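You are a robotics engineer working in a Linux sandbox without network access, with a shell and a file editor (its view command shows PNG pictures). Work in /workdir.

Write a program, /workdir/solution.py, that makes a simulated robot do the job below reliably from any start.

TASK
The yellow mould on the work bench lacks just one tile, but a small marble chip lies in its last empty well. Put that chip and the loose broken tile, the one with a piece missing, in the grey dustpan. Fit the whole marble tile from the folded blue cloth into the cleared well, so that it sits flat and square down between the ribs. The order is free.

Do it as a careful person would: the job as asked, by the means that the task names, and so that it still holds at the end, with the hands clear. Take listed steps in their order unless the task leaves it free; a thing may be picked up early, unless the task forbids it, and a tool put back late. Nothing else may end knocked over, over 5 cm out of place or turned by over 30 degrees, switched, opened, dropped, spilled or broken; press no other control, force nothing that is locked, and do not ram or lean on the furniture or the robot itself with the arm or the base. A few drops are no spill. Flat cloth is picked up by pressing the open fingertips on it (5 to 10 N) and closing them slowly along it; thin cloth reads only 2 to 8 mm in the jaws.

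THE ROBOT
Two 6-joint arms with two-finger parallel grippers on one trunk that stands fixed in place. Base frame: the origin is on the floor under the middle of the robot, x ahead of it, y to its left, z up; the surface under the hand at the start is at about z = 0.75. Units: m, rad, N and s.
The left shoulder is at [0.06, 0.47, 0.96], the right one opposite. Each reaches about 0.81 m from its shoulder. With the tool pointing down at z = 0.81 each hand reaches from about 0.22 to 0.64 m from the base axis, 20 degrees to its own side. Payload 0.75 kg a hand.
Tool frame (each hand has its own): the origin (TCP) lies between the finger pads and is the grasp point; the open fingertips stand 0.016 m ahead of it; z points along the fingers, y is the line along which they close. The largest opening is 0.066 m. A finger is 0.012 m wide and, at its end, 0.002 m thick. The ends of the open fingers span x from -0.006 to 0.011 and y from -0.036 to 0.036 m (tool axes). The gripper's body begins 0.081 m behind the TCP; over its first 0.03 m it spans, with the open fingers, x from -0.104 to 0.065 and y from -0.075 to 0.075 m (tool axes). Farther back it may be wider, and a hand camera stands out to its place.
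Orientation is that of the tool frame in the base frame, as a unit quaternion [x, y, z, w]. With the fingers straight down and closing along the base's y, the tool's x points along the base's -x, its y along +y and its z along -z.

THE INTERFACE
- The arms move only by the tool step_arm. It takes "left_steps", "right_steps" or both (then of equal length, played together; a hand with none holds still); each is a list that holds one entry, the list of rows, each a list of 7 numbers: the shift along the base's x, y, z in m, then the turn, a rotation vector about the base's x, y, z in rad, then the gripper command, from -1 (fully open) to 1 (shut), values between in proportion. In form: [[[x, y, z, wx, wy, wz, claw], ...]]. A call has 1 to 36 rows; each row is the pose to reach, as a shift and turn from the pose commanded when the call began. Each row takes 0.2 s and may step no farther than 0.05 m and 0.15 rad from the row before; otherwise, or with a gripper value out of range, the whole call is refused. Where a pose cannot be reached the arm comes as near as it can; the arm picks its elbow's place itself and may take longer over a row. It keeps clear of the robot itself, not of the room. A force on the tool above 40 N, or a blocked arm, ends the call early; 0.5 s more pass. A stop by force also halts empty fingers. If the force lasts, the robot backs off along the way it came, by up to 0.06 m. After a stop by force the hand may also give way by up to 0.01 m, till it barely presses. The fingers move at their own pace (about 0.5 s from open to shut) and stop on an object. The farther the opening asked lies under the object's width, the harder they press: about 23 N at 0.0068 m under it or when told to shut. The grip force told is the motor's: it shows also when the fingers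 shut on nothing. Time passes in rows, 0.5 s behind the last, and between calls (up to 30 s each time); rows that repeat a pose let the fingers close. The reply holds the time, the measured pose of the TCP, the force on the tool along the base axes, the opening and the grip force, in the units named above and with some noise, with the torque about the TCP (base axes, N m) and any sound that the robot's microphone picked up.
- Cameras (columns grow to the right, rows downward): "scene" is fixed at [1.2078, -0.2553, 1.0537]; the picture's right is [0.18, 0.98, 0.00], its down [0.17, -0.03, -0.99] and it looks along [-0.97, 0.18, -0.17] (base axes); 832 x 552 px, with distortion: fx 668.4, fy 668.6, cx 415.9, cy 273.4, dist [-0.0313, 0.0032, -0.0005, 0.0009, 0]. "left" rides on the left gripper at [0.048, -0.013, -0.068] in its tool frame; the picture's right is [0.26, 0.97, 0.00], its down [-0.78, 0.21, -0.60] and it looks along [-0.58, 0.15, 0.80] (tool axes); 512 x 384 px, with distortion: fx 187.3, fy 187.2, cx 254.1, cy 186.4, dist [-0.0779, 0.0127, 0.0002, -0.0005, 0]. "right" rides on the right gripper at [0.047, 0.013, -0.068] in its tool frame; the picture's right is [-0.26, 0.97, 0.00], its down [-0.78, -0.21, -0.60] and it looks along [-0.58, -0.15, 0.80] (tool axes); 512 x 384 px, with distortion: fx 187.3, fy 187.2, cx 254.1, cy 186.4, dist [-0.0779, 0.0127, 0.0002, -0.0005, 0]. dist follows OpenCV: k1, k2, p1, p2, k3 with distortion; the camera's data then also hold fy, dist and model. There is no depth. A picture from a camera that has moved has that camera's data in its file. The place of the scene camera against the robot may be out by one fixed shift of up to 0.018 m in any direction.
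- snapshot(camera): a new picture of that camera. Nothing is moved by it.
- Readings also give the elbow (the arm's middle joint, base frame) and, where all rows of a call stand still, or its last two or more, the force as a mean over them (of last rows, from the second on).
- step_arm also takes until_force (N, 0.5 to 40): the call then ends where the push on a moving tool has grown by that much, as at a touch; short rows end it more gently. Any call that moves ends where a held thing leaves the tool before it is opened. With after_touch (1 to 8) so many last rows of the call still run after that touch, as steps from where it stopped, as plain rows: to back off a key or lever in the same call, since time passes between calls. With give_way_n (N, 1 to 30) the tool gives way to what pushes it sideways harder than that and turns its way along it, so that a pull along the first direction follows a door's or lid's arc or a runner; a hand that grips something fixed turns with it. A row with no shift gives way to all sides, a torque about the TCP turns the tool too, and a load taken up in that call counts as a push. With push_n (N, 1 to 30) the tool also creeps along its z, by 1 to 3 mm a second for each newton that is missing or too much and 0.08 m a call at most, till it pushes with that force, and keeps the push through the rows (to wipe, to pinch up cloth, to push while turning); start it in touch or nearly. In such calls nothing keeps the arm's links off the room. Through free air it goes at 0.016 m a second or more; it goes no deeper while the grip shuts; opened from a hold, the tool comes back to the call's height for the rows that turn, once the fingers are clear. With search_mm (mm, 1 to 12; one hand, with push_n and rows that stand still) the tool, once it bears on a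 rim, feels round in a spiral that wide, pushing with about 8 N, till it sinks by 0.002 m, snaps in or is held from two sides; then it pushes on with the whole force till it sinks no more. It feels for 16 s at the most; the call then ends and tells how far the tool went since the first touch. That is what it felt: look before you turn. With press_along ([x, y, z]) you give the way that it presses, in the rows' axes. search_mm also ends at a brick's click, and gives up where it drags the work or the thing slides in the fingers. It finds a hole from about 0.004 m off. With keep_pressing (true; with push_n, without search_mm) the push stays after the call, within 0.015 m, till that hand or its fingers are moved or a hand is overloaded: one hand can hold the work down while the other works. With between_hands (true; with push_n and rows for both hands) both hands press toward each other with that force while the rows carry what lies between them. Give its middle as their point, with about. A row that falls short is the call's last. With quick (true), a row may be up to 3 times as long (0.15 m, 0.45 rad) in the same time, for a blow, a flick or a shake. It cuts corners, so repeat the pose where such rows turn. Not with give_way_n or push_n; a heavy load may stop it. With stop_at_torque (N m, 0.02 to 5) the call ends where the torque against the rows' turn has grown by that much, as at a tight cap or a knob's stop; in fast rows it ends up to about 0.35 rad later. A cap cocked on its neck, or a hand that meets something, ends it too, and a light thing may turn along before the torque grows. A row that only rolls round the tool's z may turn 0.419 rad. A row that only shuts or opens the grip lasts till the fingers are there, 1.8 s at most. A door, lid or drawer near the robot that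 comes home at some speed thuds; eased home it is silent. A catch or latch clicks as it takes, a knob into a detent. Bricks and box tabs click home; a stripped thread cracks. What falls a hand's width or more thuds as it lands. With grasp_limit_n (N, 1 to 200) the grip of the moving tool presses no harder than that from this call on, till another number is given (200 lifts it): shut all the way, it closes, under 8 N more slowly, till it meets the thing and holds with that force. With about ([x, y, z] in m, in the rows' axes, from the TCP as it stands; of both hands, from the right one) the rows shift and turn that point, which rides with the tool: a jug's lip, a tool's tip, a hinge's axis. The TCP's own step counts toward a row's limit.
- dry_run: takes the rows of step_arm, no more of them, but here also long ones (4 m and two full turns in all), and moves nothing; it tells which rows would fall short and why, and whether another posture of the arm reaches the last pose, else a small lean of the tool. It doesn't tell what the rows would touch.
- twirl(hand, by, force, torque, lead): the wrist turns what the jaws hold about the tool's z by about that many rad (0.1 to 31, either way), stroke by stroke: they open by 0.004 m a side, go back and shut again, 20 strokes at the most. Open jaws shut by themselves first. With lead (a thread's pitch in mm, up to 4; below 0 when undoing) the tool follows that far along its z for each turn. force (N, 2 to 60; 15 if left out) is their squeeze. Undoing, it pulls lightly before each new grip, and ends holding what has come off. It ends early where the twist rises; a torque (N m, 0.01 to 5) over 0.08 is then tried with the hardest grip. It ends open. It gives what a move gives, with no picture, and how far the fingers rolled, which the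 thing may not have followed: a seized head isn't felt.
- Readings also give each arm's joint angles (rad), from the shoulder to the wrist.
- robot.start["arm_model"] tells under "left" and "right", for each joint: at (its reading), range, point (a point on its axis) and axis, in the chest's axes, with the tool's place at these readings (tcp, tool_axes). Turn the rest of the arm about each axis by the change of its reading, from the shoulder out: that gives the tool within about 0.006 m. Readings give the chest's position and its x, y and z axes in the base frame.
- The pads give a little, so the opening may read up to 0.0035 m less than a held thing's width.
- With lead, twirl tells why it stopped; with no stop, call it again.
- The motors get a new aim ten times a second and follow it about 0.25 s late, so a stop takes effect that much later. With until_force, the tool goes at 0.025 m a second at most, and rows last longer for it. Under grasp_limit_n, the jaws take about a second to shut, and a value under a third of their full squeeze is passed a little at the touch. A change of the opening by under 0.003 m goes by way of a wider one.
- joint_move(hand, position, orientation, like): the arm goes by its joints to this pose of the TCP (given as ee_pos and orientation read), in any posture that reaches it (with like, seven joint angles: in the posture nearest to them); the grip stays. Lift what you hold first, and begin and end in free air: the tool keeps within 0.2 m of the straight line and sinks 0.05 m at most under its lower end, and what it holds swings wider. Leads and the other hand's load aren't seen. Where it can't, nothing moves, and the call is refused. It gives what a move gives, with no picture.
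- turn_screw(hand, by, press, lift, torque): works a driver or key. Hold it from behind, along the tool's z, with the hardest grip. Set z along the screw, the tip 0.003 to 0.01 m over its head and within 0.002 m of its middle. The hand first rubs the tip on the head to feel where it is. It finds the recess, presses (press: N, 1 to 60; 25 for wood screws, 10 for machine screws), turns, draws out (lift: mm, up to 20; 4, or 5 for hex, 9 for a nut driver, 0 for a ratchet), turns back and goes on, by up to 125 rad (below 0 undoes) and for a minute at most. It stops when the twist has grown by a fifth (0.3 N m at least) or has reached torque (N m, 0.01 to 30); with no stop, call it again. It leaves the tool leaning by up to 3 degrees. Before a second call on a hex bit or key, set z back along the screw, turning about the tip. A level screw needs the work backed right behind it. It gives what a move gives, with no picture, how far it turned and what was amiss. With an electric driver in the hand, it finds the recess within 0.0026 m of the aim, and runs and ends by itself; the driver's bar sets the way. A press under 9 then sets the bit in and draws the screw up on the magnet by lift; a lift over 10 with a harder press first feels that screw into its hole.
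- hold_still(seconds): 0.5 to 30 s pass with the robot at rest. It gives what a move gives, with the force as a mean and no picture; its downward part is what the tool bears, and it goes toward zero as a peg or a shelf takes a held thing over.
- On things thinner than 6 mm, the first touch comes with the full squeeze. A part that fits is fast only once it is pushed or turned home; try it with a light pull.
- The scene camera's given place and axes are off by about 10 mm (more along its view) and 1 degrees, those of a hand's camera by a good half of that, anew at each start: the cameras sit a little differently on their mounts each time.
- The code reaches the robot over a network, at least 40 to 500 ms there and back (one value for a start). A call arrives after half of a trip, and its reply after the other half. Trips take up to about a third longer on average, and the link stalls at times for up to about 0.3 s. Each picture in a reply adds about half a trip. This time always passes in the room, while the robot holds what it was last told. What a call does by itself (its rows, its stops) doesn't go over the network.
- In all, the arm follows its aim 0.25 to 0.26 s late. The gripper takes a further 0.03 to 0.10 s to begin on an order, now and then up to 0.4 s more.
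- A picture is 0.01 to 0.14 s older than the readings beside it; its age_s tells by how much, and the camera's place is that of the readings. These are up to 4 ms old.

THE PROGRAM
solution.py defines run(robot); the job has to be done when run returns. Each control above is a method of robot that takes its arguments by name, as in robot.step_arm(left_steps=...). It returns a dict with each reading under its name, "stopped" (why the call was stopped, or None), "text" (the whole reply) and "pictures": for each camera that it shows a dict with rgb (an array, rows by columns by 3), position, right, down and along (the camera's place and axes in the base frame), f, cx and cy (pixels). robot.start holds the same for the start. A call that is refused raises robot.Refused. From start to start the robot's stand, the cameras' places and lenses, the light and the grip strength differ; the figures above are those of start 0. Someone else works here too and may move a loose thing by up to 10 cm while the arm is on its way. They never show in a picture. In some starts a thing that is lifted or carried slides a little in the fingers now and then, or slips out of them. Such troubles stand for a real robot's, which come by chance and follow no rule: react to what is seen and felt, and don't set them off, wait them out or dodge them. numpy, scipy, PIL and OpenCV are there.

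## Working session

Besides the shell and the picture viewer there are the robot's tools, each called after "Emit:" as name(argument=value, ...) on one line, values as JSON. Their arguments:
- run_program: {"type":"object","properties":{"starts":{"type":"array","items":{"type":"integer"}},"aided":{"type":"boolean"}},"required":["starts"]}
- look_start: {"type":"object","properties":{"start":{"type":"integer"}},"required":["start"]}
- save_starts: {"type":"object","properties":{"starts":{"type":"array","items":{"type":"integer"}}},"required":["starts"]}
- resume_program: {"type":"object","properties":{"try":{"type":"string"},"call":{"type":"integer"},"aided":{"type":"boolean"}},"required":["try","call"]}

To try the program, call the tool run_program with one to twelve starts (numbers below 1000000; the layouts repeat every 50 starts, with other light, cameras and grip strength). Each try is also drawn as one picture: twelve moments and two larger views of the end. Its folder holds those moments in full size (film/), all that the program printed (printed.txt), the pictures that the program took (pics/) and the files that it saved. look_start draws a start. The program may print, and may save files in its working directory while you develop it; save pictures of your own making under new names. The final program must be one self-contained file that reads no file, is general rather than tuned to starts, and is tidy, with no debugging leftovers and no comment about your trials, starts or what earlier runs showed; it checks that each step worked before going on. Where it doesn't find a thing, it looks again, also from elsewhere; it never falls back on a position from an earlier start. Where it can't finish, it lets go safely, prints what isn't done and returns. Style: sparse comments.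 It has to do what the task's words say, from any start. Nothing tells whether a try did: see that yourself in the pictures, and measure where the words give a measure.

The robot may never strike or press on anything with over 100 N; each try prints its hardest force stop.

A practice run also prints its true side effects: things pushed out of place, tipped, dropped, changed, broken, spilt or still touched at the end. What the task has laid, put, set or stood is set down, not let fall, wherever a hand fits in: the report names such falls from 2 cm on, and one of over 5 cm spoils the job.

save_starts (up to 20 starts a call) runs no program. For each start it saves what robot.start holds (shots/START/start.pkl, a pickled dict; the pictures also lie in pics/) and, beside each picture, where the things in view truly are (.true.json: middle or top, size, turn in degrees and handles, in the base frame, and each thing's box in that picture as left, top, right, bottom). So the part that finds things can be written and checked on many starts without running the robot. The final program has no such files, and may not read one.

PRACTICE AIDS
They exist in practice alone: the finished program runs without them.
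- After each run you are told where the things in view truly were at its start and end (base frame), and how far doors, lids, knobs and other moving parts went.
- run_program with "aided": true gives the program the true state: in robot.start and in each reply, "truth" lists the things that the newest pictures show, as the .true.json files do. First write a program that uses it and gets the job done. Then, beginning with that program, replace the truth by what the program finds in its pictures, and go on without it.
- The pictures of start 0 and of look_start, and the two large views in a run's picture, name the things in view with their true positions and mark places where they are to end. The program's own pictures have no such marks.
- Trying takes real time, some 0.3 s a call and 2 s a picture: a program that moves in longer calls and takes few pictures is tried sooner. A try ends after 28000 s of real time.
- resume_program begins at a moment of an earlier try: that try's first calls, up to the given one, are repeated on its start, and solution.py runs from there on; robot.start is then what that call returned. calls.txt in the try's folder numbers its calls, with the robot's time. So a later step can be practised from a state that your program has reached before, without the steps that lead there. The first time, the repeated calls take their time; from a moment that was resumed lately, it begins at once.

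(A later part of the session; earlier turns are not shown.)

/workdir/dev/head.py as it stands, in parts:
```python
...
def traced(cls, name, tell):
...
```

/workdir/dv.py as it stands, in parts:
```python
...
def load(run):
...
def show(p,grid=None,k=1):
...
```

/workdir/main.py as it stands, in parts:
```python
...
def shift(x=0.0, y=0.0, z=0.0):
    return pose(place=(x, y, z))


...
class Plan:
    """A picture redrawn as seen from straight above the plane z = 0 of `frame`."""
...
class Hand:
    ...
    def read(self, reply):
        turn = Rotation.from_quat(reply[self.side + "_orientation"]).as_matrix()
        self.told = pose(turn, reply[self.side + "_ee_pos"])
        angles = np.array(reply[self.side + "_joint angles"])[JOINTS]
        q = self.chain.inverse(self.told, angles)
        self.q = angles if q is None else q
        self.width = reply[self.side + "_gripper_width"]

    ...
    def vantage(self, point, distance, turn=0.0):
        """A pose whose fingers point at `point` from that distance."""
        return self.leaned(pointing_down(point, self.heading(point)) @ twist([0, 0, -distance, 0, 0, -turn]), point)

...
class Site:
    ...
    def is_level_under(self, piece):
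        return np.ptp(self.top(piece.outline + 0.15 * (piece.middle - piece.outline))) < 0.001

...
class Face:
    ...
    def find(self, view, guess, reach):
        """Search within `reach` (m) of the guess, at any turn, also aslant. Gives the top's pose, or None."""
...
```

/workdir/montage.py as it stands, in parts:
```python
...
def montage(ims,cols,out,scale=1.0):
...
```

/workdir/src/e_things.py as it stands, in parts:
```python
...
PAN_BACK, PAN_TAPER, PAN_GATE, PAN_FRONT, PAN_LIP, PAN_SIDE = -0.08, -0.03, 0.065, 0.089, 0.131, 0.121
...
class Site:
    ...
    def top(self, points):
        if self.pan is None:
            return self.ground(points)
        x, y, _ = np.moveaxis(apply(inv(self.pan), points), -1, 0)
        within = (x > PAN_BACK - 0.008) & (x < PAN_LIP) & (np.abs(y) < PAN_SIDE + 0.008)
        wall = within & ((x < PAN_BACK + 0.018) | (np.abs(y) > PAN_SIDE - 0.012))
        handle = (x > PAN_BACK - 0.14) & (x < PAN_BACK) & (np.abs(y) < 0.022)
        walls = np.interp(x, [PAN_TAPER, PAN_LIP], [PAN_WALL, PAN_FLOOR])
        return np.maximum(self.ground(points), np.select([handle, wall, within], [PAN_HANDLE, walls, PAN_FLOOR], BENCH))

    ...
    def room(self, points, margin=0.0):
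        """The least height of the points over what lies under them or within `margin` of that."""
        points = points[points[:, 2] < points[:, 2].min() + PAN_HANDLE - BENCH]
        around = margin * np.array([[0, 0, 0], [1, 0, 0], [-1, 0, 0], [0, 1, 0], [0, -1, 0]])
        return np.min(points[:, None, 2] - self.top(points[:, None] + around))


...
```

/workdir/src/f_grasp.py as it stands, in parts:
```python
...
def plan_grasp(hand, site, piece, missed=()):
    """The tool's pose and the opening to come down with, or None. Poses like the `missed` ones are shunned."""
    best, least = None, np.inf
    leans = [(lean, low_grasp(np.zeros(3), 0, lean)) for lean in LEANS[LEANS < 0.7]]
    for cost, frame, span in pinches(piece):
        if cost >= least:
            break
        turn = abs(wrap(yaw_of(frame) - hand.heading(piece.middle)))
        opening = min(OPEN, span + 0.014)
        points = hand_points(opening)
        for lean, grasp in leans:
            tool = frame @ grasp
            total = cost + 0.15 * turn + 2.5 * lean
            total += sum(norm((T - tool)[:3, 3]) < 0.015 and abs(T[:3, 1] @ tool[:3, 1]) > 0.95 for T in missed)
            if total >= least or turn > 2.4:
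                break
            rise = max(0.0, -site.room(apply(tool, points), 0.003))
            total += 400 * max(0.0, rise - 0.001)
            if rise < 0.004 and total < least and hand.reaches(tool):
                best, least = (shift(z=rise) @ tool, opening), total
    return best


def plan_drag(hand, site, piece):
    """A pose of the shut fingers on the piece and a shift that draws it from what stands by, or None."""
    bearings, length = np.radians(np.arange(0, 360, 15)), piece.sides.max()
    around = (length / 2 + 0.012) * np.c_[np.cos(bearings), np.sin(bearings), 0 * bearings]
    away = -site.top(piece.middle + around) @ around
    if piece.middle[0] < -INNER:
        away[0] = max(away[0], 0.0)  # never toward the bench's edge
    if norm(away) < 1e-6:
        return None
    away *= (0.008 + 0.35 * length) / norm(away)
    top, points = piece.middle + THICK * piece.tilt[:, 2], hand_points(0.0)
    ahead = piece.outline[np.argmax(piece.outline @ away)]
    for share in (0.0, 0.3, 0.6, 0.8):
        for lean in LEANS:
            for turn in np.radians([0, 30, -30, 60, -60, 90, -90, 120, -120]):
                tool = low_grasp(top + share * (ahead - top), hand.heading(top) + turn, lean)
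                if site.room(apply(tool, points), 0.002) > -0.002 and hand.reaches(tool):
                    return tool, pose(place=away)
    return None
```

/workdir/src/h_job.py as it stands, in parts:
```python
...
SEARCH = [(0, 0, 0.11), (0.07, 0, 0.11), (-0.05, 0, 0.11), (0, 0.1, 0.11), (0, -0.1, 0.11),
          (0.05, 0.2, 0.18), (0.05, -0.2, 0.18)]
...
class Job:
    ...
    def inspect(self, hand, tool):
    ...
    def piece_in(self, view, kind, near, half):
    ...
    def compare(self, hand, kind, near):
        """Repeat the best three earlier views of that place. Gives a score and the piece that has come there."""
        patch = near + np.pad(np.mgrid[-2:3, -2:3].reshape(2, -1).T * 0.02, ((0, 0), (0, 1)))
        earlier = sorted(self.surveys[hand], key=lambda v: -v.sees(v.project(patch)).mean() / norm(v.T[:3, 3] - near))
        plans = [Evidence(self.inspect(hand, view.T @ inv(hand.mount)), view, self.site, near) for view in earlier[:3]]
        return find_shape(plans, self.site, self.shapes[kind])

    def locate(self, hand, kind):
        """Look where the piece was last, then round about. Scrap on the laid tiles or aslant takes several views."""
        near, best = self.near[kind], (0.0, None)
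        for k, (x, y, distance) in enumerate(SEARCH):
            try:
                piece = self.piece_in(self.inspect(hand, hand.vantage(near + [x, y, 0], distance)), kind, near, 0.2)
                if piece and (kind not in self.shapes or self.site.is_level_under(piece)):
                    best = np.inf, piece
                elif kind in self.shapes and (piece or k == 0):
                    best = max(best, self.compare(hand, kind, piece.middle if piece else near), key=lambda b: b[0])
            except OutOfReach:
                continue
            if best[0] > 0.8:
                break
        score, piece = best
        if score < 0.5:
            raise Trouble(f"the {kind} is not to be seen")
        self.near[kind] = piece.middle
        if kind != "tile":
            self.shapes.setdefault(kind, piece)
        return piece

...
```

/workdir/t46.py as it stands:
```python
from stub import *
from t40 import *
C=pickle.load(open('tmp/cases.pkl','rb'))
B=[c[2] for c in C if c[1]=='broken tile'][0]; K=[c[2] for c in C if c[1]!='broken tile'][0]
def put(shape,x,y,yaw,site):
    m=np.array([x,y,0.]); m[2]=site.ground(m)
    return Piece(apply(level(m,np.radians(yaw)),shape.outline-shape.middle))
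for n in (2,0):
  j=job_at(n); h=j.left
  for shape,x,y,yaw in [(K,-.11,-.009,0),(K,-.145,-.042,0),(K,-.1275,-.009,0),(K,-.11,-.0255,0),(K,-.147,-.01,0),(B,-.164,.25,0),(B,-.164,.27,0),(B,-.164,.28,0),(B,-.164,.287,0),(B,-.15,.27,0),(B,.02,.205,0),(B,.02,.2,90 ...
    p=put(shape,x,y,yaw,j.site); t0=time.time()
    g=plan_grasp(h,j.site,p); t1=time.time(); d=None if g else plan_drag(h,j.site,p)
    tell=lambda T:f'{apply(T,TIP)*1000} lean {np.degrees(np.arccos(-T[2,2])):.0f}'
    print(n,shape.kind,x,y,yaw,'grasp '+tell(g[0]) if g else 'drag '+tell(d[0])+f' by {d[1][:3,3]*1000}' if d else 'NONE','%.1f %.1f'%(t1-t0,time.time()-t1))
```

```bash
cd /workdir && python3 - <<'EOF'
s=open('src/f_grasp.py').read()
s=s.replace('''    bearings, length = np.radians(np.arange(0, 360, 15)), piece.sides.max()
    around = (length / 2 + 0.012) * np.c_[np.cos(bearings), np.sin(bearings), 0 * bearings]
    away = -site.top(piece.middle + around) @ around
''','''    bearings, length = np.radians(np.arange(0, 360, 15)), piece.sides.max()
    around = np.c_[np.cos(bearings), np.sin(bearings), 0 * bearings]
    rays = piece.middle + np.arange(0, length / 2 + 0.02, 0.002)[:, None, None] * around
    away = -np.maximum.accumulate(site.top(rays)).mean(0) @ around
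''')
s=s.replace('''    best, least = None, np.inf
''','''    if site.room(piece.outline) < -0.03:
        return None  # under the dustpan's handle
    best, least = None, np.inf
''')
open('src/f_grasp.py','w').write(s)
s=open('src/e_things.py').read()
s=s.replace("(np.abs(y) > PAN_SIDE - 0.012))","(np.abs(y) > PAN_SIDE - 0.008))").replace("(np.abs(y) < 0.022)","(np.abs(y) < 0.017)")
open('src/e_things.py','w').write(s)
EOF
python3 build.py; python3 t46.py; python3 - <<'EOF'
from t40 import *
V=load('021_start21')
ims=[]
for i in (1,2,7,10):
    for z in (0.04,0.055):
        p=Plan(V[i],shift(-.15,.287,z),(0.09,0.06),0.0006); ims.append(show(p,0.02))
montage(ims,4,'tmp/a.png')
EOF
```

```text
2 chip -0.11 -0.009 0 drag [-110.   -9.    1.] lean 0 by [-9.2 -8.4  0. ] 1.1 0.0
2 chip -0.145 -0.042 0 drag [-144.7  -42.6    1.5] lean 6 by [8.3 9.3 0. ] 1.2 0.1
2 chip -0.1275 -0.009 0 grasp [-127.3  -10.8   -5. ] lean 0 0.4 0.0
2 chip -0.11 -0.0255 0 grasp [-106.9  -26.    -1.4] lean 27 1.2 0.0
2 chip -0.147 -0.01 0 drag [-147.  -10.    1.] lean 0 by [ 9.9 -7.6  0. ] 1.7 0.0
2 broken tile -0.164 0.25 0 drag [-163.7  251.3   -0.9] lean 12 by [  0. -25.   0.] 0.4 0.1
2 broken tile -0.164 0.27 0 NONE 0.0 0.0
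2 broken tile -0.164 0.28 0 NONE 0.0 0.0
2 broken tile -0.164 0.287 0 NONE 0.0 0.0
2 broken tile -0.15 0.27 0 NONE 0.0 0.0
2 broken tile 0.02 0.205 0 grasp [ 25.  218.7  -3. ] lean 0 0.2 0.0
2 broken tile 0.02 0.2 90 grasp [ 24.3 193.1  -3. ] lean 0 0.1 0.0
2 chip 0.02 0.182 0 grasp [ 20.2 182.4  -1.4] lean 18 1.7 0.0
2 broken tile -0.192 0.1 0 grasp [-198.9   95.7   -8. ] lean 0 0.1 0.0
2 broken tile -0.185 0.1 180 grasp [-178.1  104.3   -8. ] lean 0 0.1 0.0
0 chip -0.11 -0.009 0 drag [-107.8  -12.1    3.6] lean 30 by [-9.2 -8.4  0. ] 1.8 0.1
0 chip -0.145 -0.042 0 drag [-142.9  -45.4    3.8] lean 33 by [8.3 9.3 0. ] 1.8 0.1
0 chip -0.1275 -0.009 0 grasp [-127.3  -12.4   -1.4] lean 33 1.3 0.0
0 chip -0.11 -0.0255 0 drag [-107.7  -28.8    3.8] lean 33 by [-12.5   0.    0. ] 1.5 0.1
0 chip -0.147 -0.01 0 drag [-145.4  -12.4    3.1] lean 24 by [ 9.9 -7.6  0. ] 0.9 0.0
0 broken tile -0.164 0.25 0 drag [-163.8  251.    -1.2] lean 9 by [  0. -25.   0.] 0.2 0.0
0 broken tile -0.164 0.27 0 NONE 0.0 0.0
0 broken tile -0.164 0.28 0 NONE 0.0 0.0
0 broken tile -0.164 0.287 0 NONE 0.0 0.0
0 broken tile -0.15 0.27 0 NONE 0.0 0.0
0 broken tile 0.02 0.205 0 grasp [ 25.1 212.9  -1.1] lean 21 0.4 0.0
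0 broken tile 0.02 0.2 90 grasp [ 24.3 188.7   0.1] lean 36 0.5 0.0
0 chip 0.02 0.182 0 drag [ 23.9 181.3   6.1] lean 36 by [ 1.  12.4  0. ] 1.4 0.2
0 broken tile -0.192 0.1 0 grasp [-198.9   95.7   -8. ] lean 0 0.1 0.0
0 broken tile -0.185 0.1 180 grasp [-178.1  104.3   -8. ] lean 0 0.1 0.0
```

View /workdir/tmp/a.png

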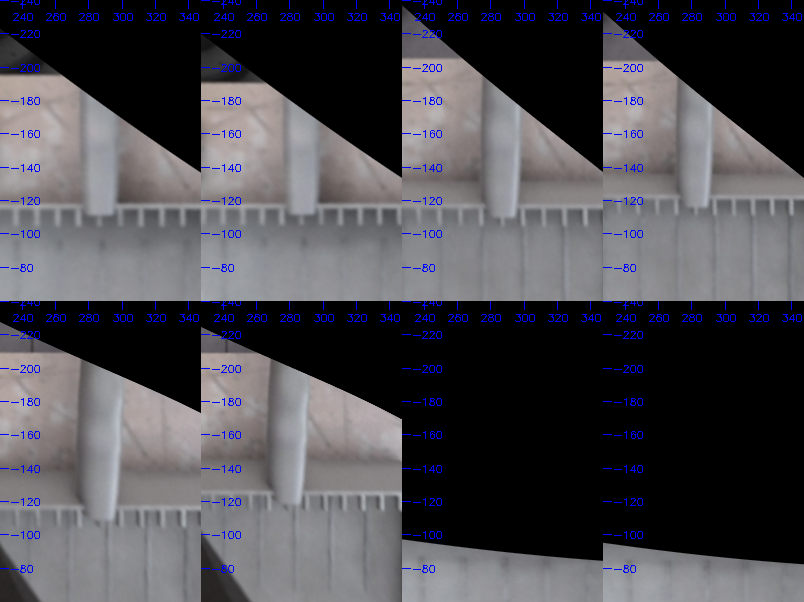

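```bash
cd /workdir && python3 - <<'EOF'
s=open('src/f_grasp.py').read()
s=s.replace("away = -np.maximum.accumulate(site.top(rays)).mean(0) @ around","away = -np.maximum(site.top(rays), piece.middle[2]).mean(0) @ around")
open('src/f_grasp.py','w').write(s)
s=open('src/h_job.py').read()
s=s.replace('''                piece = self.piece_in(self.inspect(hand, hand.vantage(near + [x, y, 0], distance)), kind, near, 0.2)
                if piece and (kind not in self.shapes or self.site.is_level_under(piece)):
                    best = np.inf, piece
                elif kind in self.shapes and (piece or k == 0):
                    best = max(best, self.compare(hand, kind, piece.middle if piece else near), key=lambda b: b[0])
            except OutOfReach:
                continue
            if best[0] > 0.8:
                break
        score, piece = best
        if score < 0.5:
''','''                view = self.inspect(hand, hand.vantage(near + [x, y, 0], distance))
            except OutOfReach:
                continue
            piece = self.piece_in(view, kind, near, 0.2)
            if kind in self.shapes and (not self.site.is_level_under(piece) if piece else not finds):
                finds.append(self.compare(hand, kind, piece.middle if piece else near))
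            if piece:
                finds.append((0.7, piece))
            if piece or any(score > 0.8 for score, _ in finds):
                break
        score, piece = max(finds, key=lambda find: find[0], default=(0, None))
        if score < 0.5:
''').replace('''        near, best = self.near[kind], (0.0, None)
        for k, (x, y, distance) in enumerate(SEARCH):
''','''        near, finds = self.near[kind], []
        for x, y, distance in SEARCH:
''')
open('src/h_job.py','w').write(s)
s=open('dev/head.py').read()
s+='''
traced(Job, 'compare', lambda s, r, h, k, n: f'{r[0]:.2f}')
traced(Job, 'drag', lambda s, r, h, p: f'to {h.tip * 1000}')
_see = Job.locate
def _loc(self, hand, kind):
    try:
        return _see(self, hand, kind)
    finally:
        ts = {t['name']: t for t in (hand.truth or [])}
        t, w = ts.get({'chip': 'marble chip'}.get(kind, kind)), ts.get('first row third well')
        if w: self.well_true = np.array(w['top'])
        if t and hasattr(self, 'well_true'):
            print('      true', (np.array(t['centre']) - self.well_true + [-.1275, -.0255, -.005]) * 1000, t['yaw'], t['tilt'])
Job.locate = _loc
'''
open('dev/head.py','w').write(s)
EOF
cat > dev/d1.py <<'EOF'
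def plan_drops(rng):
    u = rng.uniform
    return {'broken tile': [('s', u(0.025, 0.07)), ('s', u(0.02, 0.12)), ('x', u(0.0, 0.03))],
            'chip': [('s', u(0.015, 0.035)), ('s', u(0.03, 0.15)), ('y', u(0.14, 0.185))]}
Job.fit_tile = lambda self: True
_survey = Job.survey
Job.survey = lambda self, hand: hand is self.left and _survey(self, hand)
EOF
python3 build.py dev/head.py dev/inject.py dev/d1.py dev/full.py && python3 t46.py | grep -v grasp
```

```text
2 chip -0.11 -0.009 0 drag [-110.   -9.    1.] lean 0 by [-9.2 -8.4  0. ] 1.0 0.0
2 chip -0.145 -0.042 0 drag [-144.7  -42.6    1.5] lean 6 by [ 5.3 11.3  0. ] 1.1 0.0
2 chip -0.147 -0.01 0 drag [-147.  -10.    1.] lean 0 by [  6.6 -10.6   0. ] 1.2 0.0
2 broken tile -0.164 0.25 0 drag [-163.7  251.3   -0.9] lean 12 by [  0. -25.   0.] 0.3 0.0
2 broken tile -0.164 0.27 0 drag [-174.3  254.8   -0.7] lean 15 by [  0. -25.   0.] 0.0 0.2
2 broken tile -0.164 0.28 0 drag [-177.7  260.    -0.1] lean 21 by [  0. -25.   0.] 0.0 0.3
2 broken tile -0.164 0.287 0 NONE 0.0 0.4
2 broken tile -0.15 0.27 0 drag [-160.3  254.8   -0.7] lean 15 by [ -2.  -24.9   0. ] 0.0 0.3
0 chip -0.11 -0.009 0 drag [-107.8  -12.1    3.6] lean 30 by [-9.2 -8.4  0. ] 1.4 0.1
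0 chip -0.145 -0.042 0 drag [-142.9  -45.4    3.8] lean 33 by [ 5.3 11.3  0. ] 1.4 0.1
0 chip -0.11 -0.0255 0 drag [-107.7  -28.8    3.8] lean 33 by [-12.5   0.    0. ] 1.5 0.1
0 chip -0.147 -0.01 0 drag [-145.4  -12.4    3.1] lean 24 by [  6.6 -10.6   0. ] 1.4 0.0
0 broken tile -0.164 0.25 0 drag [-163.8  251.    -1.2] lean 9 by [  0. -25.   0.] 0.3 0.0
0 broken tile -0.164 0.27 0 drag [-174.4  254.5   -0.9] lean 12 by [  0. -25.   0.] 0.0 0.2
0 broken tile -0.164 0.28 0 drag [-177.9  259.6   -0.4] lean 18 by [  0. -25.   0.] 0.0 0.3
0 broken tile -0.164 0.287 0 NONE 0.0 0.4
0 broken tile -0.15 0.27 0 drag [-160.4  254.5   -0.9] lean 12 by [ -2.  -24.9   0. ] 0.0 0.2
0 chip 0.02 0.182 0 drag [ 23.9 181.3   6.1] lean 36 by [ 1.2 12.4  0. ] 1.1 0.2
```

Emit:
run_program(starts=[24,25,26,27], aided=true)

```text
start 24: the program ran to its end; ended at 453 s after 213 calls; force stops 0; side effects: bench chip tipped; picture: runs/022_start24/film.png
truly, at the start (base frame, m): broken tile middle [0.295, 0.225, 0.753], turned -90.0 degrees; dustpan top [0.42, 0.33, 0.755], turned 0.0 degrees; marble chip middle [0.328, 0.018, 0.755], turned -90.0 degrees; marble tile middle [0.35, -0.36, 0.773], turned -90.0 degrees; first row third well top [0.328, 0.018, 0.753], turned 90.0 degrees; marble tile middle [0.327, -0.084, 0.756], turned -90.0 degrees; marble tile middle [0.327, -0.033, 0.756], turned -90.0 degrees; marble tile middle [0.378, -0.084, 0.756], turned -90.0 degrees; marble tile middle [0.379, -0.033, 0.756], turned 180.0 degrees; marble tile middle [0.379, 0.018, 0.756], turned -90.0 degrees; marble tile middle [0.43, -0.084, 0.756], turned 180.0 degrees; marble tile middle [0.327, 0.171, 0.756], turned 180.0 degrees; marble tile middle [0.429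, -0.033, 0.756], turned -90.0 degrees; marble tile middle [0.328, 0.069, 0.756], turned -90.0 degrees; marble tile middle [0.327, 0.12, 0.756], turned 90.0 degrees; marble tile middle [0.378, 0.171, 0.756], turned 90.0 degrees
truly, at the end (base frame, m): broken tile middle [0.443, 0.355, 0.757], turned -107.0 degrees; dustpan top [0.424, 0.338, 0.755], turned 0.0 degrees; marble chip middle [0.437, 0.284, 0.757], turned -29.0 degrees; marble tile middle [0.35, -0.36, 0.773], turned -90.0 degrees; first row third well top [0.328, 0.017, 0.753], turned 90.0 degrees; folded cleaning cloth middle [0.35, -0.39, 0.76], turned -90.0 degrees; dustpan middle [0.386, 0.338, 0.782], turned 0.0 degrees; marble tile middle [0.328, 0.169, 0.756], turned -180.0 degrees; marble tile middle [0.379, 0.17, 0.756], turned 90.0 degrees; kitchen scale tare button middle [0.534, -0.255, 0.769], slid to -0.0 (shut 0.0, open 0.002); marble tile middle [0.43, 0.17, 0.756], turned 0.0 degrees; marble tile middle [0.481, 0.17, 0.756], turned -180.0 degrees; marble tile middle [0.328, 0.119, 0.756], turned 90.0 degrees; marble tile middle [0.379, 0.118, 0.756], turned 90.0 degrees; mosaic sample board middle [0.595, -0.405, 0.756], turned -90.0 degrees; marble tile middle [0.429, 0.12, 0.756], turned -180.0 degrees
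truly, parts that move: kitchen scale tare button slides from 0 (shut) to 2 (open) mm: -0 at the start, -0 to -0 on the way, -0 at the end
drops {'broken tile': [('s', 37), ('s', 95), ('x', 7)], 'chip': [('s', 20), ('s', 118), ('y', 142)]}
[7] locate broken tile [-164.1  185.5   -8. ] 1434 False tilt [0. 0.]
      true [-160.5  181.5   -5. ] -90.0 0
[8] pick broken tile w 46.8
   DROPPED at [-174.1  171.4   12.6]
broken tile: injected drop
   at [-174.1  171.4   12.6] w 58.9
[13] compare 0.65
[13] locate broken tile [-165.4  174.6   -8. ] 1545 False tilt [0. 0.]
      true [-162.5  171.5    1. ] -91.0 14
[14] pick broken tile w 45.7
   DROPPED at [-153.4   99.9   12.8]
broken tile: injected drop
   at [-153.4   99.9   12.8] w 57.8
[19] compare 0.76
[25] locate broken tile [-151.8  101.4    1. ] 1434 True tilt [-0. -0.]
      true [-147.5   96.5    4. ] -99.0 0
[26] pick broken tile w 46.8
   DROPPED at [  5.2 115.1  22.9]
broken tile: injected drop
   at [  5.2 115.1  22.9] w 58.9
[31] compare 0.89
[31] locate broken tile [ 15.5 116.7   1.2] 1434 True tilt [ 0.3 -0.5]
      true [ 17.5 110.5   4. ] -109.0 0
[32] pick broken tile w 47.0
[35] locate broken tile [-16.  315.8  -3. ] 1598 False tilt [0. 0.]
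      true [-13.5 310.5  -1. ] -107.0 0
[37] locate chip [-127.8  -24.8   -5. ] 56 False tilt [0. 0.]
      true [-127.5  -25.5   -3. ] -90.0 0
[39] pick chip w 7.0
   DROPPED at [-112.8  -11.7    5.8]
chip: injected drop
   at [-112.8  -11.7    5.8] w 19.1
[41] locate chip [-112.8  -13.1   -5. ] 62 False tilt [0. 0.]
      true [-113.5  -13.5   -3. ] -89.0 0
[42] drag to [-122.5  -17.7   20.1]
chip: the fingers don't fit round the chip
   at [-122.5  -17.7   20.1] w 0.0
[44] locate chip [-116.5  -16.6   -5. ] 58 False tilt [0. 0.]
      true [-116.5  -16.5   -3. ] -89.0 0
[46] pick chip w 11.3
   DROPPED at [-47.7  65.6  14.6]
chip: injected drop
   at [-47.7  65.6  14.6] w 23.4
[51] compare 0.80
[51] locate chip [-49.3  66.2   1. ] 60 True tilt [0. 0.]
      true [-50.5  66.5   4. ] -101.0 90
[52] pick chip w 3.8
   DROPPED at [ 15.2 140.9  17.6]
chip: injected drop
   at [ 15.2 140.9  17.6] w 15.8
[57] compare 0.98
[57] locate chip [ 17.3 139.3   1. ] 60 True tilt [0. 0.]
      true [ 14.5 137.5   4. ] -81.0 90
[58] pick chip w 3.8
[61] locate chip [-17.6 241.9  -3. ] 39 False tilt [0. 0.]
      true [-18.5 241.5  -1. ] -29.0 90
Not done: the whole tile does not sit in the well.

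start 25: the program ran to its end; ended at 440 s after 240 calls; force stops 0; side effects: none; picture: runs/022_start25/film.png
truly, at the start (base frame, m): broken tile middle [0.295, 0.175, 0.753], turned -90.0 degrees; dustpan top [0.42, 0.28, 0.755], turned 0.0 degrees; marble chip middle [0.327, -0.032, 0.755], turned -90.0 degrees; marble tile middle [0.35, -0.41, 0.773], turned -90.0 degrees; first row third well top [0.327, -0.032, 0.753], turned 90.0 degrees; marble tile middle [0.327, -0.134, 0.756], turned -90.0 degrees; marble tile middle [0.378, -0.134, 0.756], turned -90.0 degrees; marble tile middle [0.327, -0.083, 0.756], turned -90.0 degrees; marble tile middle [0.379, -0.083, 0.756], turned 180.0 degrees; marble tile middle [0.43, -0.134, 0.756], turned 180.0 degrees; marble tile middle [0.429, -0.083, 0.756], turned -90.0 degrees; marble tile middle [0.378, -0.032, 0.756], turned -90.0 degrees; marble tile middle [0.429, -0.032, 0.756], turned -90.0 degrees; marble tile middle [0.327, 0.121, 0.756], turned 180.0 degrees; marble tile middle [0.327, 0.07, 0.756], turned 90.0 degrees; marble tile middle [0.48, -0.134, 0.756], turned 180.0 degrees
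truly, at the end (base frame, m): broken tile middle [0.415, 0.308, 0.757], turned 68.0 degrees; dustpan top [0.421, 0.281, 0.755], turned 0.0 degrees; marble chip middle [0.425, 0.232, 0.756], turned 158.0 degrees; marble tile middle [0.35, -0.41, 0.773], turned -90.0 degrees; first row third well top [0.328, -0.033, 0.753], turned 90.0 degrees; folded cleaning cloth middle [0.35, -0.44, 0.76], turned -90.0 degrees; dustpan middle [0.383, 0.281, 0.782], turned 0.0 degrees; kitchen scale tare button middle [0.534, -0.305, 0.769], slid to -0.0 (shut 0.0, open 0.002); marble tile middle [0.328, -0.134, 0.756], turned -90.0 degrees; marble tile middle [0.379, -0.134, 0.756], turned -90.0 degrees; marble tile middle [0.328, 0.121, 0.756], turned 180.0 degrees; marble tile middle [0.379, 0.12, 0.756], turned 90.0 degrees; marble tile middle [0.43, -0.135, 0.756], turned -180.0 degrees; marble tile middle [0.43, 0.12, 0.756], turned 0.0 degrees; marble tile middle [0.481, -0.134, 0.756], turned -180.0 degrees; marble tile middle [0.328, -0.083, 0.756], turned -90.0 degrees
truly, parts that move: kitchen scale tare button slides from 0 (shut) to 2 (open) mm: -0 at the start, -0 to -0 on the way, -0 at the end
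lt [-16.7  -2.4]
      true [-168.5  140.5    1. ] -88.0 16
[14] pick broken tile w 47.2
   DROPPED at [-178.5  107.4    6.7]
broken tile: injected drop
   at [-178.5  107.4    6.7] w 59.2
[19] compare 0.91
[19] locate broken tile [-171.9  111.7   -2.7] 1468 True tilt [-13.1  -0.7]
      true [-167.5  106.5    2. ] -91.0 16
[20] pick broken tile w 49.2
   DROPPED at [ 24.2 136.9  30.4]
broken tile: injected drop
   at [ 24.2 136.9  30.4] w 61.2
[25] compare 0.82
[25] locate broken tile [ 30.8 126.4   1. ] 1468 True tilt [-0.1 -0.1]
      true [ 35.5 129.5   4. ] -34.0 0
[26] pick broken tile w 48.2
[29] locate broken tile [-38.  308.3  -3. ] 1621 False tilt [0. 0.]
      true [-41.5 313.5  -1. ] 68.0 0
[31] locate chip [-127.7  -25.2   -5. ] 57 False tilt [0. 0.]
      true [-127.5  -25.5   -3. ] -90.0 0
[32] pick chip w 7.4
   DROPPED at [-116.   -14.8    7.3]
chip: injected drop
   at [-116.   -14.8    7.3] w 19.4
[34] locate chip [-116.1  -15.4   -5. ] 65 False tilt [0. 0.]
      true [-115.5  -15.5   -3. ] -83.0 0
chip: the chip is not in the jaws
   at [-120.3  -21.2   25. ] w 22.0
[40] compare 0.97
[40] locate chip [-112.2   -8.    -5. ] 65 True tilt [0. 0.]
      true [-113.5   -6.5   -3. ] 156.0 0
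[41] drag to [-120.8  -17.7   21.8]
chip: the fingers don't fit round the chip
   at [-120.8  -17.7   21.8] w 0.0
[43] locate chip [-114.9  -13.1   -5. ] 63 False tilt [0. 0.]
      true [-116.5  -12.5   -3. ] 154.0 0
[45] drag to [-125.3  -21.3   19.7]
chip: the fingers don't fit round the chip
   at [-125.3  -21.3   19.7] w 0.0
[47] locate chip [-119.5  -15.7   -5. ] 61 False tilt [0. 0.]
      true [-121.5  -15.5   -3. ] 155.0 0
[48] pick chip w 7.2
   DROPPED at [-26.1  86.1  14.3]
chip: injected drop
   at [-26.1  86.1  14.3] w 19.2
[53] compare 0.95
[53] locate chip [-27.   88.1   1. ] 65 True tilt [0. 0.]
      true [-29.5  88.5   3. ] 162.0 0
[54] pick chip w 7.2
   DROPPED at [ 21.6 143.5  25.2]
chip: injected drop
   at [ 21.6 143.5  25.2] w 19.2
[59] compare 0.95
[59] locate chip [ 20.9 144.6   1. ] 65 True tilt [0. 0.]
      true [ 18.5 144.5   3. ] 161.0 0
[60] drag to [ 22.  133.9  25.8]
chip: the fingers don't fit round the chip
   at [ 22.  133.9  25.8] w 0.0
[65] compare 0.82
[65] locate chip [ 24.9 136.5   1. ] 65 True tilt [0. 0.]
      true [ 22.5 135.5   3. ] 159.0 0
[66] pick chip w 7.2
[69] locate chip [-29.5 239.2  -3. ] 73 False tilt [0. 0.]
      true [-30.5 239.5  -2. ] 158.0 0
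Not done: the whole tile does not sit in the well.

start 26: the program ran to its end; ended at 514 s after 261 calls; force stops 0; side effects: none; picture: runs/022_start26/film.png
truly, at the start (base frame, m): broken tile middle [0.395, 0.175, 0.753], turned -90.0 degrees; dustpan top [0.52, 0.28, 0.755], turned 0.0 degrees; marble chip middle [0.427, -0.032, 0.755], turned -90.0 degrees; marble tile middle [0.45, -0.41, 0.773], turned -90.0 degrees; first row third well top [0.427, -0.032, 0.753], turned 90.0 degrees; marble tile middle [0.427, -0.134, 0.756], turned -90.0 degrees; marble tile middle [0.427, -0.083, 0.756], turned -90.0 degrees; marble tile middle [0.478, -0.134, 0.756], turned -90.0 degrees; marble tile middle [0.479, -0.083, 0.756], turned 180.0 degrees; marble tile middle [0.427, 0.121, 0.756], turned 180.0 degrees; marble tile middle [0.427, 0.07, 0.756], turned 90.0 degrees; marble tile middle [0.478, -0.032, 0.756], turned -90.0 degrees; marble tile middle [0.428, 0.019, 0.756], turned -90.0 degrees; marble tile middle [0.53, -0.134, 0.756], turned 180.0 degrees; marble tile middle [0.529, -0.083, 0.756], turned -90.0 degrees; marble tile middle [0.478, 0.019, 0.756], turned 180.0 degrees
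truly, at the end (base frame, m): broken tile middle [0.536, 0.299, 0.757], turned -109.0 degrees; dustpan top [0.52, 0.28, 0.755], turned 0.0 degrees; marble chip middle [0.527, 0.23, 0.756], turned -9.0 degrees; marble tile middle [0.45, -0.41, 0.773], turned -90.0 degrees; first row third well top [0.428, -0.033, 0.753], turned 90.0 degrees; folded cleaning cloth middle [0.45, -0.44, 0.76], turned -90.0 degrees; dustpan middle [0.482, 0.28, 0.782], turned 0.0 degrees; marble tile middle [0.428, -0.135, 0.756], turned -90.0 degrees; marble tile middle [0.427, 0.121, 0.756], turned -180.0 degrees; marble tile middle [0.479, -0.135, 0.756], turned -90.0 degrees; marble tile middle [0.478, 0.12, 0.756], turned 90.0 degrees; marble tile middle [0.428, -0.084, 0.756], turned -90.0 degrees; kitchen scale tare button middle [0.634, -0.305, 0.769], slid to -0.0 (shut 0.0, open 0.002); marble tile middle [0.53, -0.135, 0.756], turned -180.0 degrees; marble tile middle [0.427, 0.069, 0.756], turned 90.0 degrees; marble tile middle [0.529, 0.121, 0.756], turned 1.0 degrees
truly, parts that move: kitchen scale tare button slides from 0 (shut) to 2 (open) mm: -0 at the start, -0 to -0 on the way, -0 at the end
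D at [-173.3  150.5    9.4]
broken tile: injected drop
   at [-173.3  150.5    9.4] w 58.8
[17] compare 0.84
[17] locate broken tile [-165.4  153.9   -0.9] 1504 True tilt [-20.7  -1.8]
      true [-162.5  149.5    3. ] -89.0 21
[18] pick broken tile w 47.0
   DROPPED at [-176.4  126.7    6.7]
broken tile: injected drop
   at [-176.4  126.7    6.7] w 58.8
[23] compare 0.95
[23] locate broken tile [-169.5  130.6   -1.9] 1504 True tilt [-13.3  -1.6]
      true [-166.5  126.5    2. ] -88.0 17
[24] pick broken tile w 47.0
   DROPPED at [ -0.9 118.2  29. ]
broken tile: injected drop
   at [ -0.9 118.2  29. ] w 58.8
[29] compare 0.94
[29] locate broken tile [  8.  118.6   1.3] 1504 True tilt [0.5 0.5]
      true [ 10.5 113.5   4. ] -106.0 0
[30] drag to [10.1 94.1 27.8]
broken tile: the fingers don't fit round the broken tile
   at [10.1 94.1 27.8] w 0.0
[35] compare 0.84
[35] locate broken tile [10.9 99.6  1.4] 1504 True tilt [0.5 1. ]
      true [13.5 94.5  4. ] -105.0 0
[36] pick broken tile w 47.0
[39] locate broken tile [-22.4 310.5  -3. ] 1610 False tilt [0. 0.]
      true [-19.5 306.5  -1. ] -109.0 0
[41] locate chip [-127.5  -25.1   -5. ] 69 False tilt [0. 0.]
      true [-127.5  -24.5   -3. ] -90.0 0
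[42] pick chip w 7.0
   DROPPED at [-121.2  -16.4    6.9]
chip: injected drop
   at [-121.2  -16.4    6.9] w 19.2
[44] locate chip [-121.2  -14.2   -5. ] 74 False tilt [0. 0.]
      true [-121.5  -14.5   -3. ] -86.0 0
[45] pick chip w 6.7
   DROPPED at [-72.5  33.5   8.8]
chip: injected drop
   at [-72.5  33.5   8.8] w 18.5
[50] compare 1.22
[50] locate chip [-73.5  38.8   1. ] 76 True tilt [0. 0.]
      true [-73.5  38.5   3. ] -68.0 0
[51] pick chip w 7.0
   DROPPED at [ 30.5 153.8  26. ]
chip: injected drop
   at [ 30.5 153.8  26. ] w 19.2
[56] compare 1.19
[56] locate chip [ 37.9 147.5   1. ] 76 True tilt [0. 0.]
      true [ 37.5 148.5   3. ] -10.0 0
[57] drag to [ 42.4 134.9  30.5]
chip: the fingers don't fit round the chip
   at [ 42.4 134.9  30.5] w 0.0
[62] compare 1.15
[62] locate chip [ 39.7 147.8   1. ] 76 True tilt [0. 0.]
      true [ 40.5 148.5   3. ] -8.0 0
[63] drag to [ 41.7 132.7  28.2]
chip: the fingers don't fit round the chip
   at [ 41.7 132.7  28.2] w 0.0
[68] compare 0.89
[68] locate chip [ 46.  136.3   1. ] 76 True tilt [0. 0.]
      true [ 44.5 137.5   3. ] -11.0 0
[69] pick chip w 7.0
[72] locate chip [-28.6 237.5  -3. ] 64 False tilt [0. 0.]
      true [-28.5 237.5  -2. ] -9.0 0
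Not done: the whole tile does not sit in the well.

start 27: the program ran to its end; ended at 759 s after 392 calls; force stops 0; side effects: bench chip tipped; picture: runs/022_start27/film.png
truly, at the start (base frame, m): broken tile middle [0.345, 0.125, 0.753], turned -90.0 degrees; dustpan top [0.47, 0.23, 0.755], turned 0.0 degrees; marble chip middle [0.377, -0.082, 0.755], turned -90.0 degrees; marble tile middle [0.4, -0.46, 0.773], turned -90.0 degrees; first row third well top [0.377, -0.082, 0.753], turned 90.0 degrees; marble tile middle [0.377, -0.184, 0.756], turned -90.0 degrees; marble tile middle [0.377, -0.133, 0.756], turned -90.0 degrees; marble tile middle [0.377, 0.071, 0.756], turned 180.0 degrees; marble tile middle [0.428, -0.184, 0.756], turned -90.0 degrees; marble tile middle [0.428, -0.133, 0.756], turned 180.0 degrees; marble tile middle [0.377, 0.02, 0.756], turned 90.0 degrees; marble tile middle [0.428, -0.082, 0.756], turned -90.0 degrees; marble tile middle [0.377, -0.031, 0.756], turned -90.0 degrees; marble tile middle [0.428, 0.071, 0.756], turned 90.0 degrees; marble tile middle [0.48, -0.184, 0.756], turned 180.0 degrees; marble tile middle [0.479, -0.133, 0.756], turned -90.0 degrees
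truly, at the end (base frame, m): broken tile middle [0.482, 0.25, 0.757], turned -116.0 degrees; dustpan top [0.47, 0.23, 0.755], turned 0.0 degrees; marble chip middle [0.443, 0.036, 0.762], turned 150.0 degrees; marble tile middle [0.4, -0.46, 0.773], turned -90.0 degrees; first row third well top [0.382, -0.084, 0.753], turned 90.0 degrees; folded cleaning cloth middle [0.4, -0.49, 0.76], turned -90.0 degrees; marble tile middle [0.382, -0.186, 0.756], turned -90.0 degrees; dustpan middle [0.432, 0.23, 0.782], turned 0.0 degrees; marble tile middle [0.433, -0.185, 0.756], turned -90.0 degrees; marble tile middle [0.381, -0.135, 0.756], turned -90.0 degrees; marble tile middle [0.484, -0.185, 0.756], turned -180.0 degrees; kitchen scale tare button middle [0.584, -0.355, 0.769], slid to -0.0 (shut 0.0, open 0.002); marble tile middle [0.433, -0.134, 0.756], turned -180.0 degrees; marble tile middle [0.535, -0.185, 0.756], turned -180.0 degrees; marble tile middle [0.483, -0.134, 0.756], turned -90.0 degrees; marble tile middle [0.432, -0.084, 0.756], turned -90.0 degrees
truly, parts that move: kitchen scale tare button slides from 0 (shut) to 2 (open) mm: -0 at the start, -0 to -0 on the way, -0 at the end
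4.3]
chip: injected drop
   at [-104.6   -5.1   14.3] w 23.8
[82] locate chip [-115.3  -11.5   -5. ] 53 False tilt [0. 0.]
      true [-117.5  -10.5   -1. ] -11.0 90
[83] drag to [-122.2  -24.    22.9]
chip: the fingers don't fit round the chip
   at [-122.2  -24.    22.9] w 0.0
[85] locate chip [-115.8  -10.5   -5. ] 52 False tilt [0. 0.]
      true [-117.5   -9.5   -1. ] -13.0 90
[86] drag to [-121.3  -24.5   23.5]
chip: the fingers don't fit round the chip
   at [-121.3  -24.5   23.5] w 0.0
[88] locate chip [-116.1   -9.5   -5. ] 51 False tilt [0. 0.]
      true [-117.5   -8.5   -1. ] -15.0 90
[89] drag to [-120.7  -23.    24.1]
chip: the fingers don't fit round the chip
   at [-120.7  -23.    24.1] w 0.0
[91] locate chip [-116.2   -8.7   -5. ] 54 False tilt [0. 0.]
      true [-117.5   -8.5   -1. ] -16.0 90
[92] drag to [-120.5  -21.7   22.1]
chip: the fingers don't fit round the chip
   at [-120.5  -21.7   22.1] w 0.0
[94] locate chip [-115.7   -8.1   -5. ] 52 False tilt [0. 0.]
      true [-117.5   -7.5   -1. ] -18.0 90
[95] drag to [-120.9  -21.5   22.2]
chip: the fingers don't fit round the chip
   at [-120.9  -21.5   22.2] w 0.0
[100] compare 0.96
[100] locate chip [-116.4   -3.4    1. ] 57 True tilt [0. 0.]
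      true [-116.5   -5.5   -1. ] -20.0 90
chip: the chip is not in the jaws
   at [-116.1   -5.7   27.3] w 25.2
[106] compare 0.96
[106] locate chip [-108.4   -6.2    1. ] 57 True tilt [0. 0.]
      true [-110.5   -9.5   -1. ] 1.0 90
chip: the chip is not in the jaws
   at [-106.    -7.    28.2] w 22.1
[112] compare 1.05
[112] locate chip [-111.6   -3.6    1. ] 57 True tilt [0. 0.]
      true [-113.5   -6.5   -1. ] -7.0 90
chip: the chip is not in the jaws
   at [-110.2   -7.6   31.2] w 25.2
[118] compare 0.81
[118] locate chip [-111.3  -14.6   -5. ] 57 True tilt [0. 0.]
      true [-111.5  -12.5   -1. ] 15.0 90
[119] drag to [-121.6  -21.8   21.6]
chip: the fingers don't fit round the chip
   at [-121.6  -21.8   21.6] w 0.0
[121] locate chip [-112.2  -14.9   -5. ] 64 False tilt [0. 0.]
      true [-114.5  -13.5   -1. ] 17.0 90
[122] drag to [-123.3  -24.    22.8]
chip: the fingers don't fit round the chip
   at [-123.3  -24.    22.8] w 0.0
[124] locate chip [-121.1  -19.1   -5. ] 54 False tilt [0. 0.]
      true [-122.5  -17.5   -1. ] 16.0 90
[128] pick chip w 4.1
   DROPPED at [-37.1  79.9  25.8]
chip: injected drop
   at [-37.1  79.9  25.8] w 16.0
Not done: the chip is not in the dustpan.
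Not done: the whole tile does not sit in the well.
```

```bash
cd /workdir && wc -l src/*.py && sed -n '/pick chip/,$p' runs/022_start27/printed.txt | head -24; echo ....; sed -n '1,/locate chip/p' runs/022_start27/printed.txt | cut -c1-130 | head -70
```

```text
  128 src/a_geometry.py
  129 src/b_view.py
   85 src/c_mould.py
  263 src/d_hand.py
  282 src/e_things.py
   87 src/f_grasp.py
   95 src/g_tile.py
  329 src/h_job.py
 1398 total
[80] pick chip w 11.9
   DROPPED at [-104.6   -5.1   14.3]
chip: injected drop
   at [-104.6   -5.1   14.3] w 23.8
[82] locate chip [-115.3  -11.5   -5. ] 53 False tilt [0. 0.]
      true [-117.5  -10.5   -1. ] -11.0 90
[83] drag to [-122.2  -24.    22.9]
chip: the fingers don't fit round the chip
   at [-122.2  -24.    22.9] w 0.0
[85] locate chip [-115.8  -10.5   -5. ] 52 False tilt [0. 0.]
      true [-117.5   -9.5   -1. ] -13.0 90
[86] drag to [-121.3  -24.5   23.5]
chip: the fingers don't fit round the chip
   at [-121.3  -24.5   23.5] w 0.0
[88] locate chip [-116.1   -9.5   -5. ] 51 False tilt [0. 0.]
      true [-117.5   -8.5   -1. ] -15.0 90
[89] drag to [-120.7  -23.    24.1]
chip: the fingers don't fit round the chip
   at [-120.7  -23.    24.1] w 0.0
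[91] locate chip [-116.2   -8.7   -5. ] 54 False tilt [0. 0.]
      true [-117.5   -8.5   -1. ] -16.0 90
[92] drag to [-120.5  -21.7   22.1]
chip: the fingers don't fit round the chip
   at [-120.5  -21.7   22.1] w 0.0
....
drops {'broken tile': [('s', 46), ('s', 92), ('x', 26)], 'chip': [('s', 33), ('s', 144), ('y', 182)]}
[7] locate broken tile [-164.   185.3   -8. ] 1414 False tilt [0. 0.]
      true [-159.5  181.5   -5. ] -90.0 0
[8] pick broken tile w 46.9
   DROPPED at [-178.3  149.5   10.9]
broken tile: injected drop
   at [-178.3  149.5   10.9] w 59.2
[13] compare 0.77
[19] locate broken tile [-169.7  152.6   -1.7] 1414 True tilt [-20.5   2.1]
      true [-165.5  147.5    2. ] -90.0 18
[20] pick broken tile w 47.3
   DROPPED at [-146.4  104.6   15.4]
broken tile: injected drop
   at [-146.4  104.6   15.4] w 59.2
[25] compare 0.80
[31] locate broken tile [-136.6  106.4    1.1] 1414 True tilt [0.  0.3]
      true [-133.5  101.5    4. ] -96.0 0
[32] pick broken tile w 46.9
   DROPPED at [ 30.7 148.8  32. ]
broken tile: injected drop
   at [ 30.7 148.8  32. ] w 59.2
[37] compare 0.79
[43] locate broken tile [ 50.  145.9   1.1] 1414 True tilt [0.2 0.2]
      true [ 46.5 140.5   7. ] -119.0 16
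[44] drag to [ 61.5 123.1  28. ]
broken tile: the fingers don't fit round the broken tile
   at [ 61.5 123.1  28. ] w 0.0
[49] compare 0.76
[55] locate broken tile [ 48.2 140.7   1.3] 1414 True tilt [-0.2  1.1]
      true [ 49.5 134.5   6. ] -120.0 12
[56] drag to [ 59.6 118.2  27.8]
broken tile: the fingers don't fit round the broken tile
   at [ 59.6 118.2  27.8] w 0.0
[61] compare 0.87
[61] locate broken tile [ 66.2 127.3   1.2] 1414 True tilt [ 0.1 -0.4]
      true [ 59.5 116.5   4. ] -124.0 0
[62] drag to [ 72.1 100.6  27.8]
broken tile: the fingers don't fit round the broken tile
   at [ 72.1 100.6  27.8] w 0.0
[67] compare 0.84
[67] locate broken tile [ 66.5 108.6   3.1] 1414 True tilt [-7.7  3.5]
      true [ 65.5 100.5   4. ] -127.0 0
broken tile: the broken tile is not in the jaws
   at [63.2 95.8 34.4] w 60.9
[73] compare 1.01
[73] locate broken tile [ 80.7 113.9   2.1] 1414 True tilt [-2.3 -0.3]
      true [ 78.5 108.5   4. ] -141.0 0
[74] pick broken tile w 46.9
[77] locate broken tile [-24.9 313.5  -3. ] 1576 False tilt [0. 0.]
      true [-23.5 306.5  -1. ] -116.0 0
[79] locate chip [-127.6  -25.    -5. ] 58 False tilt [0. 0.]
```

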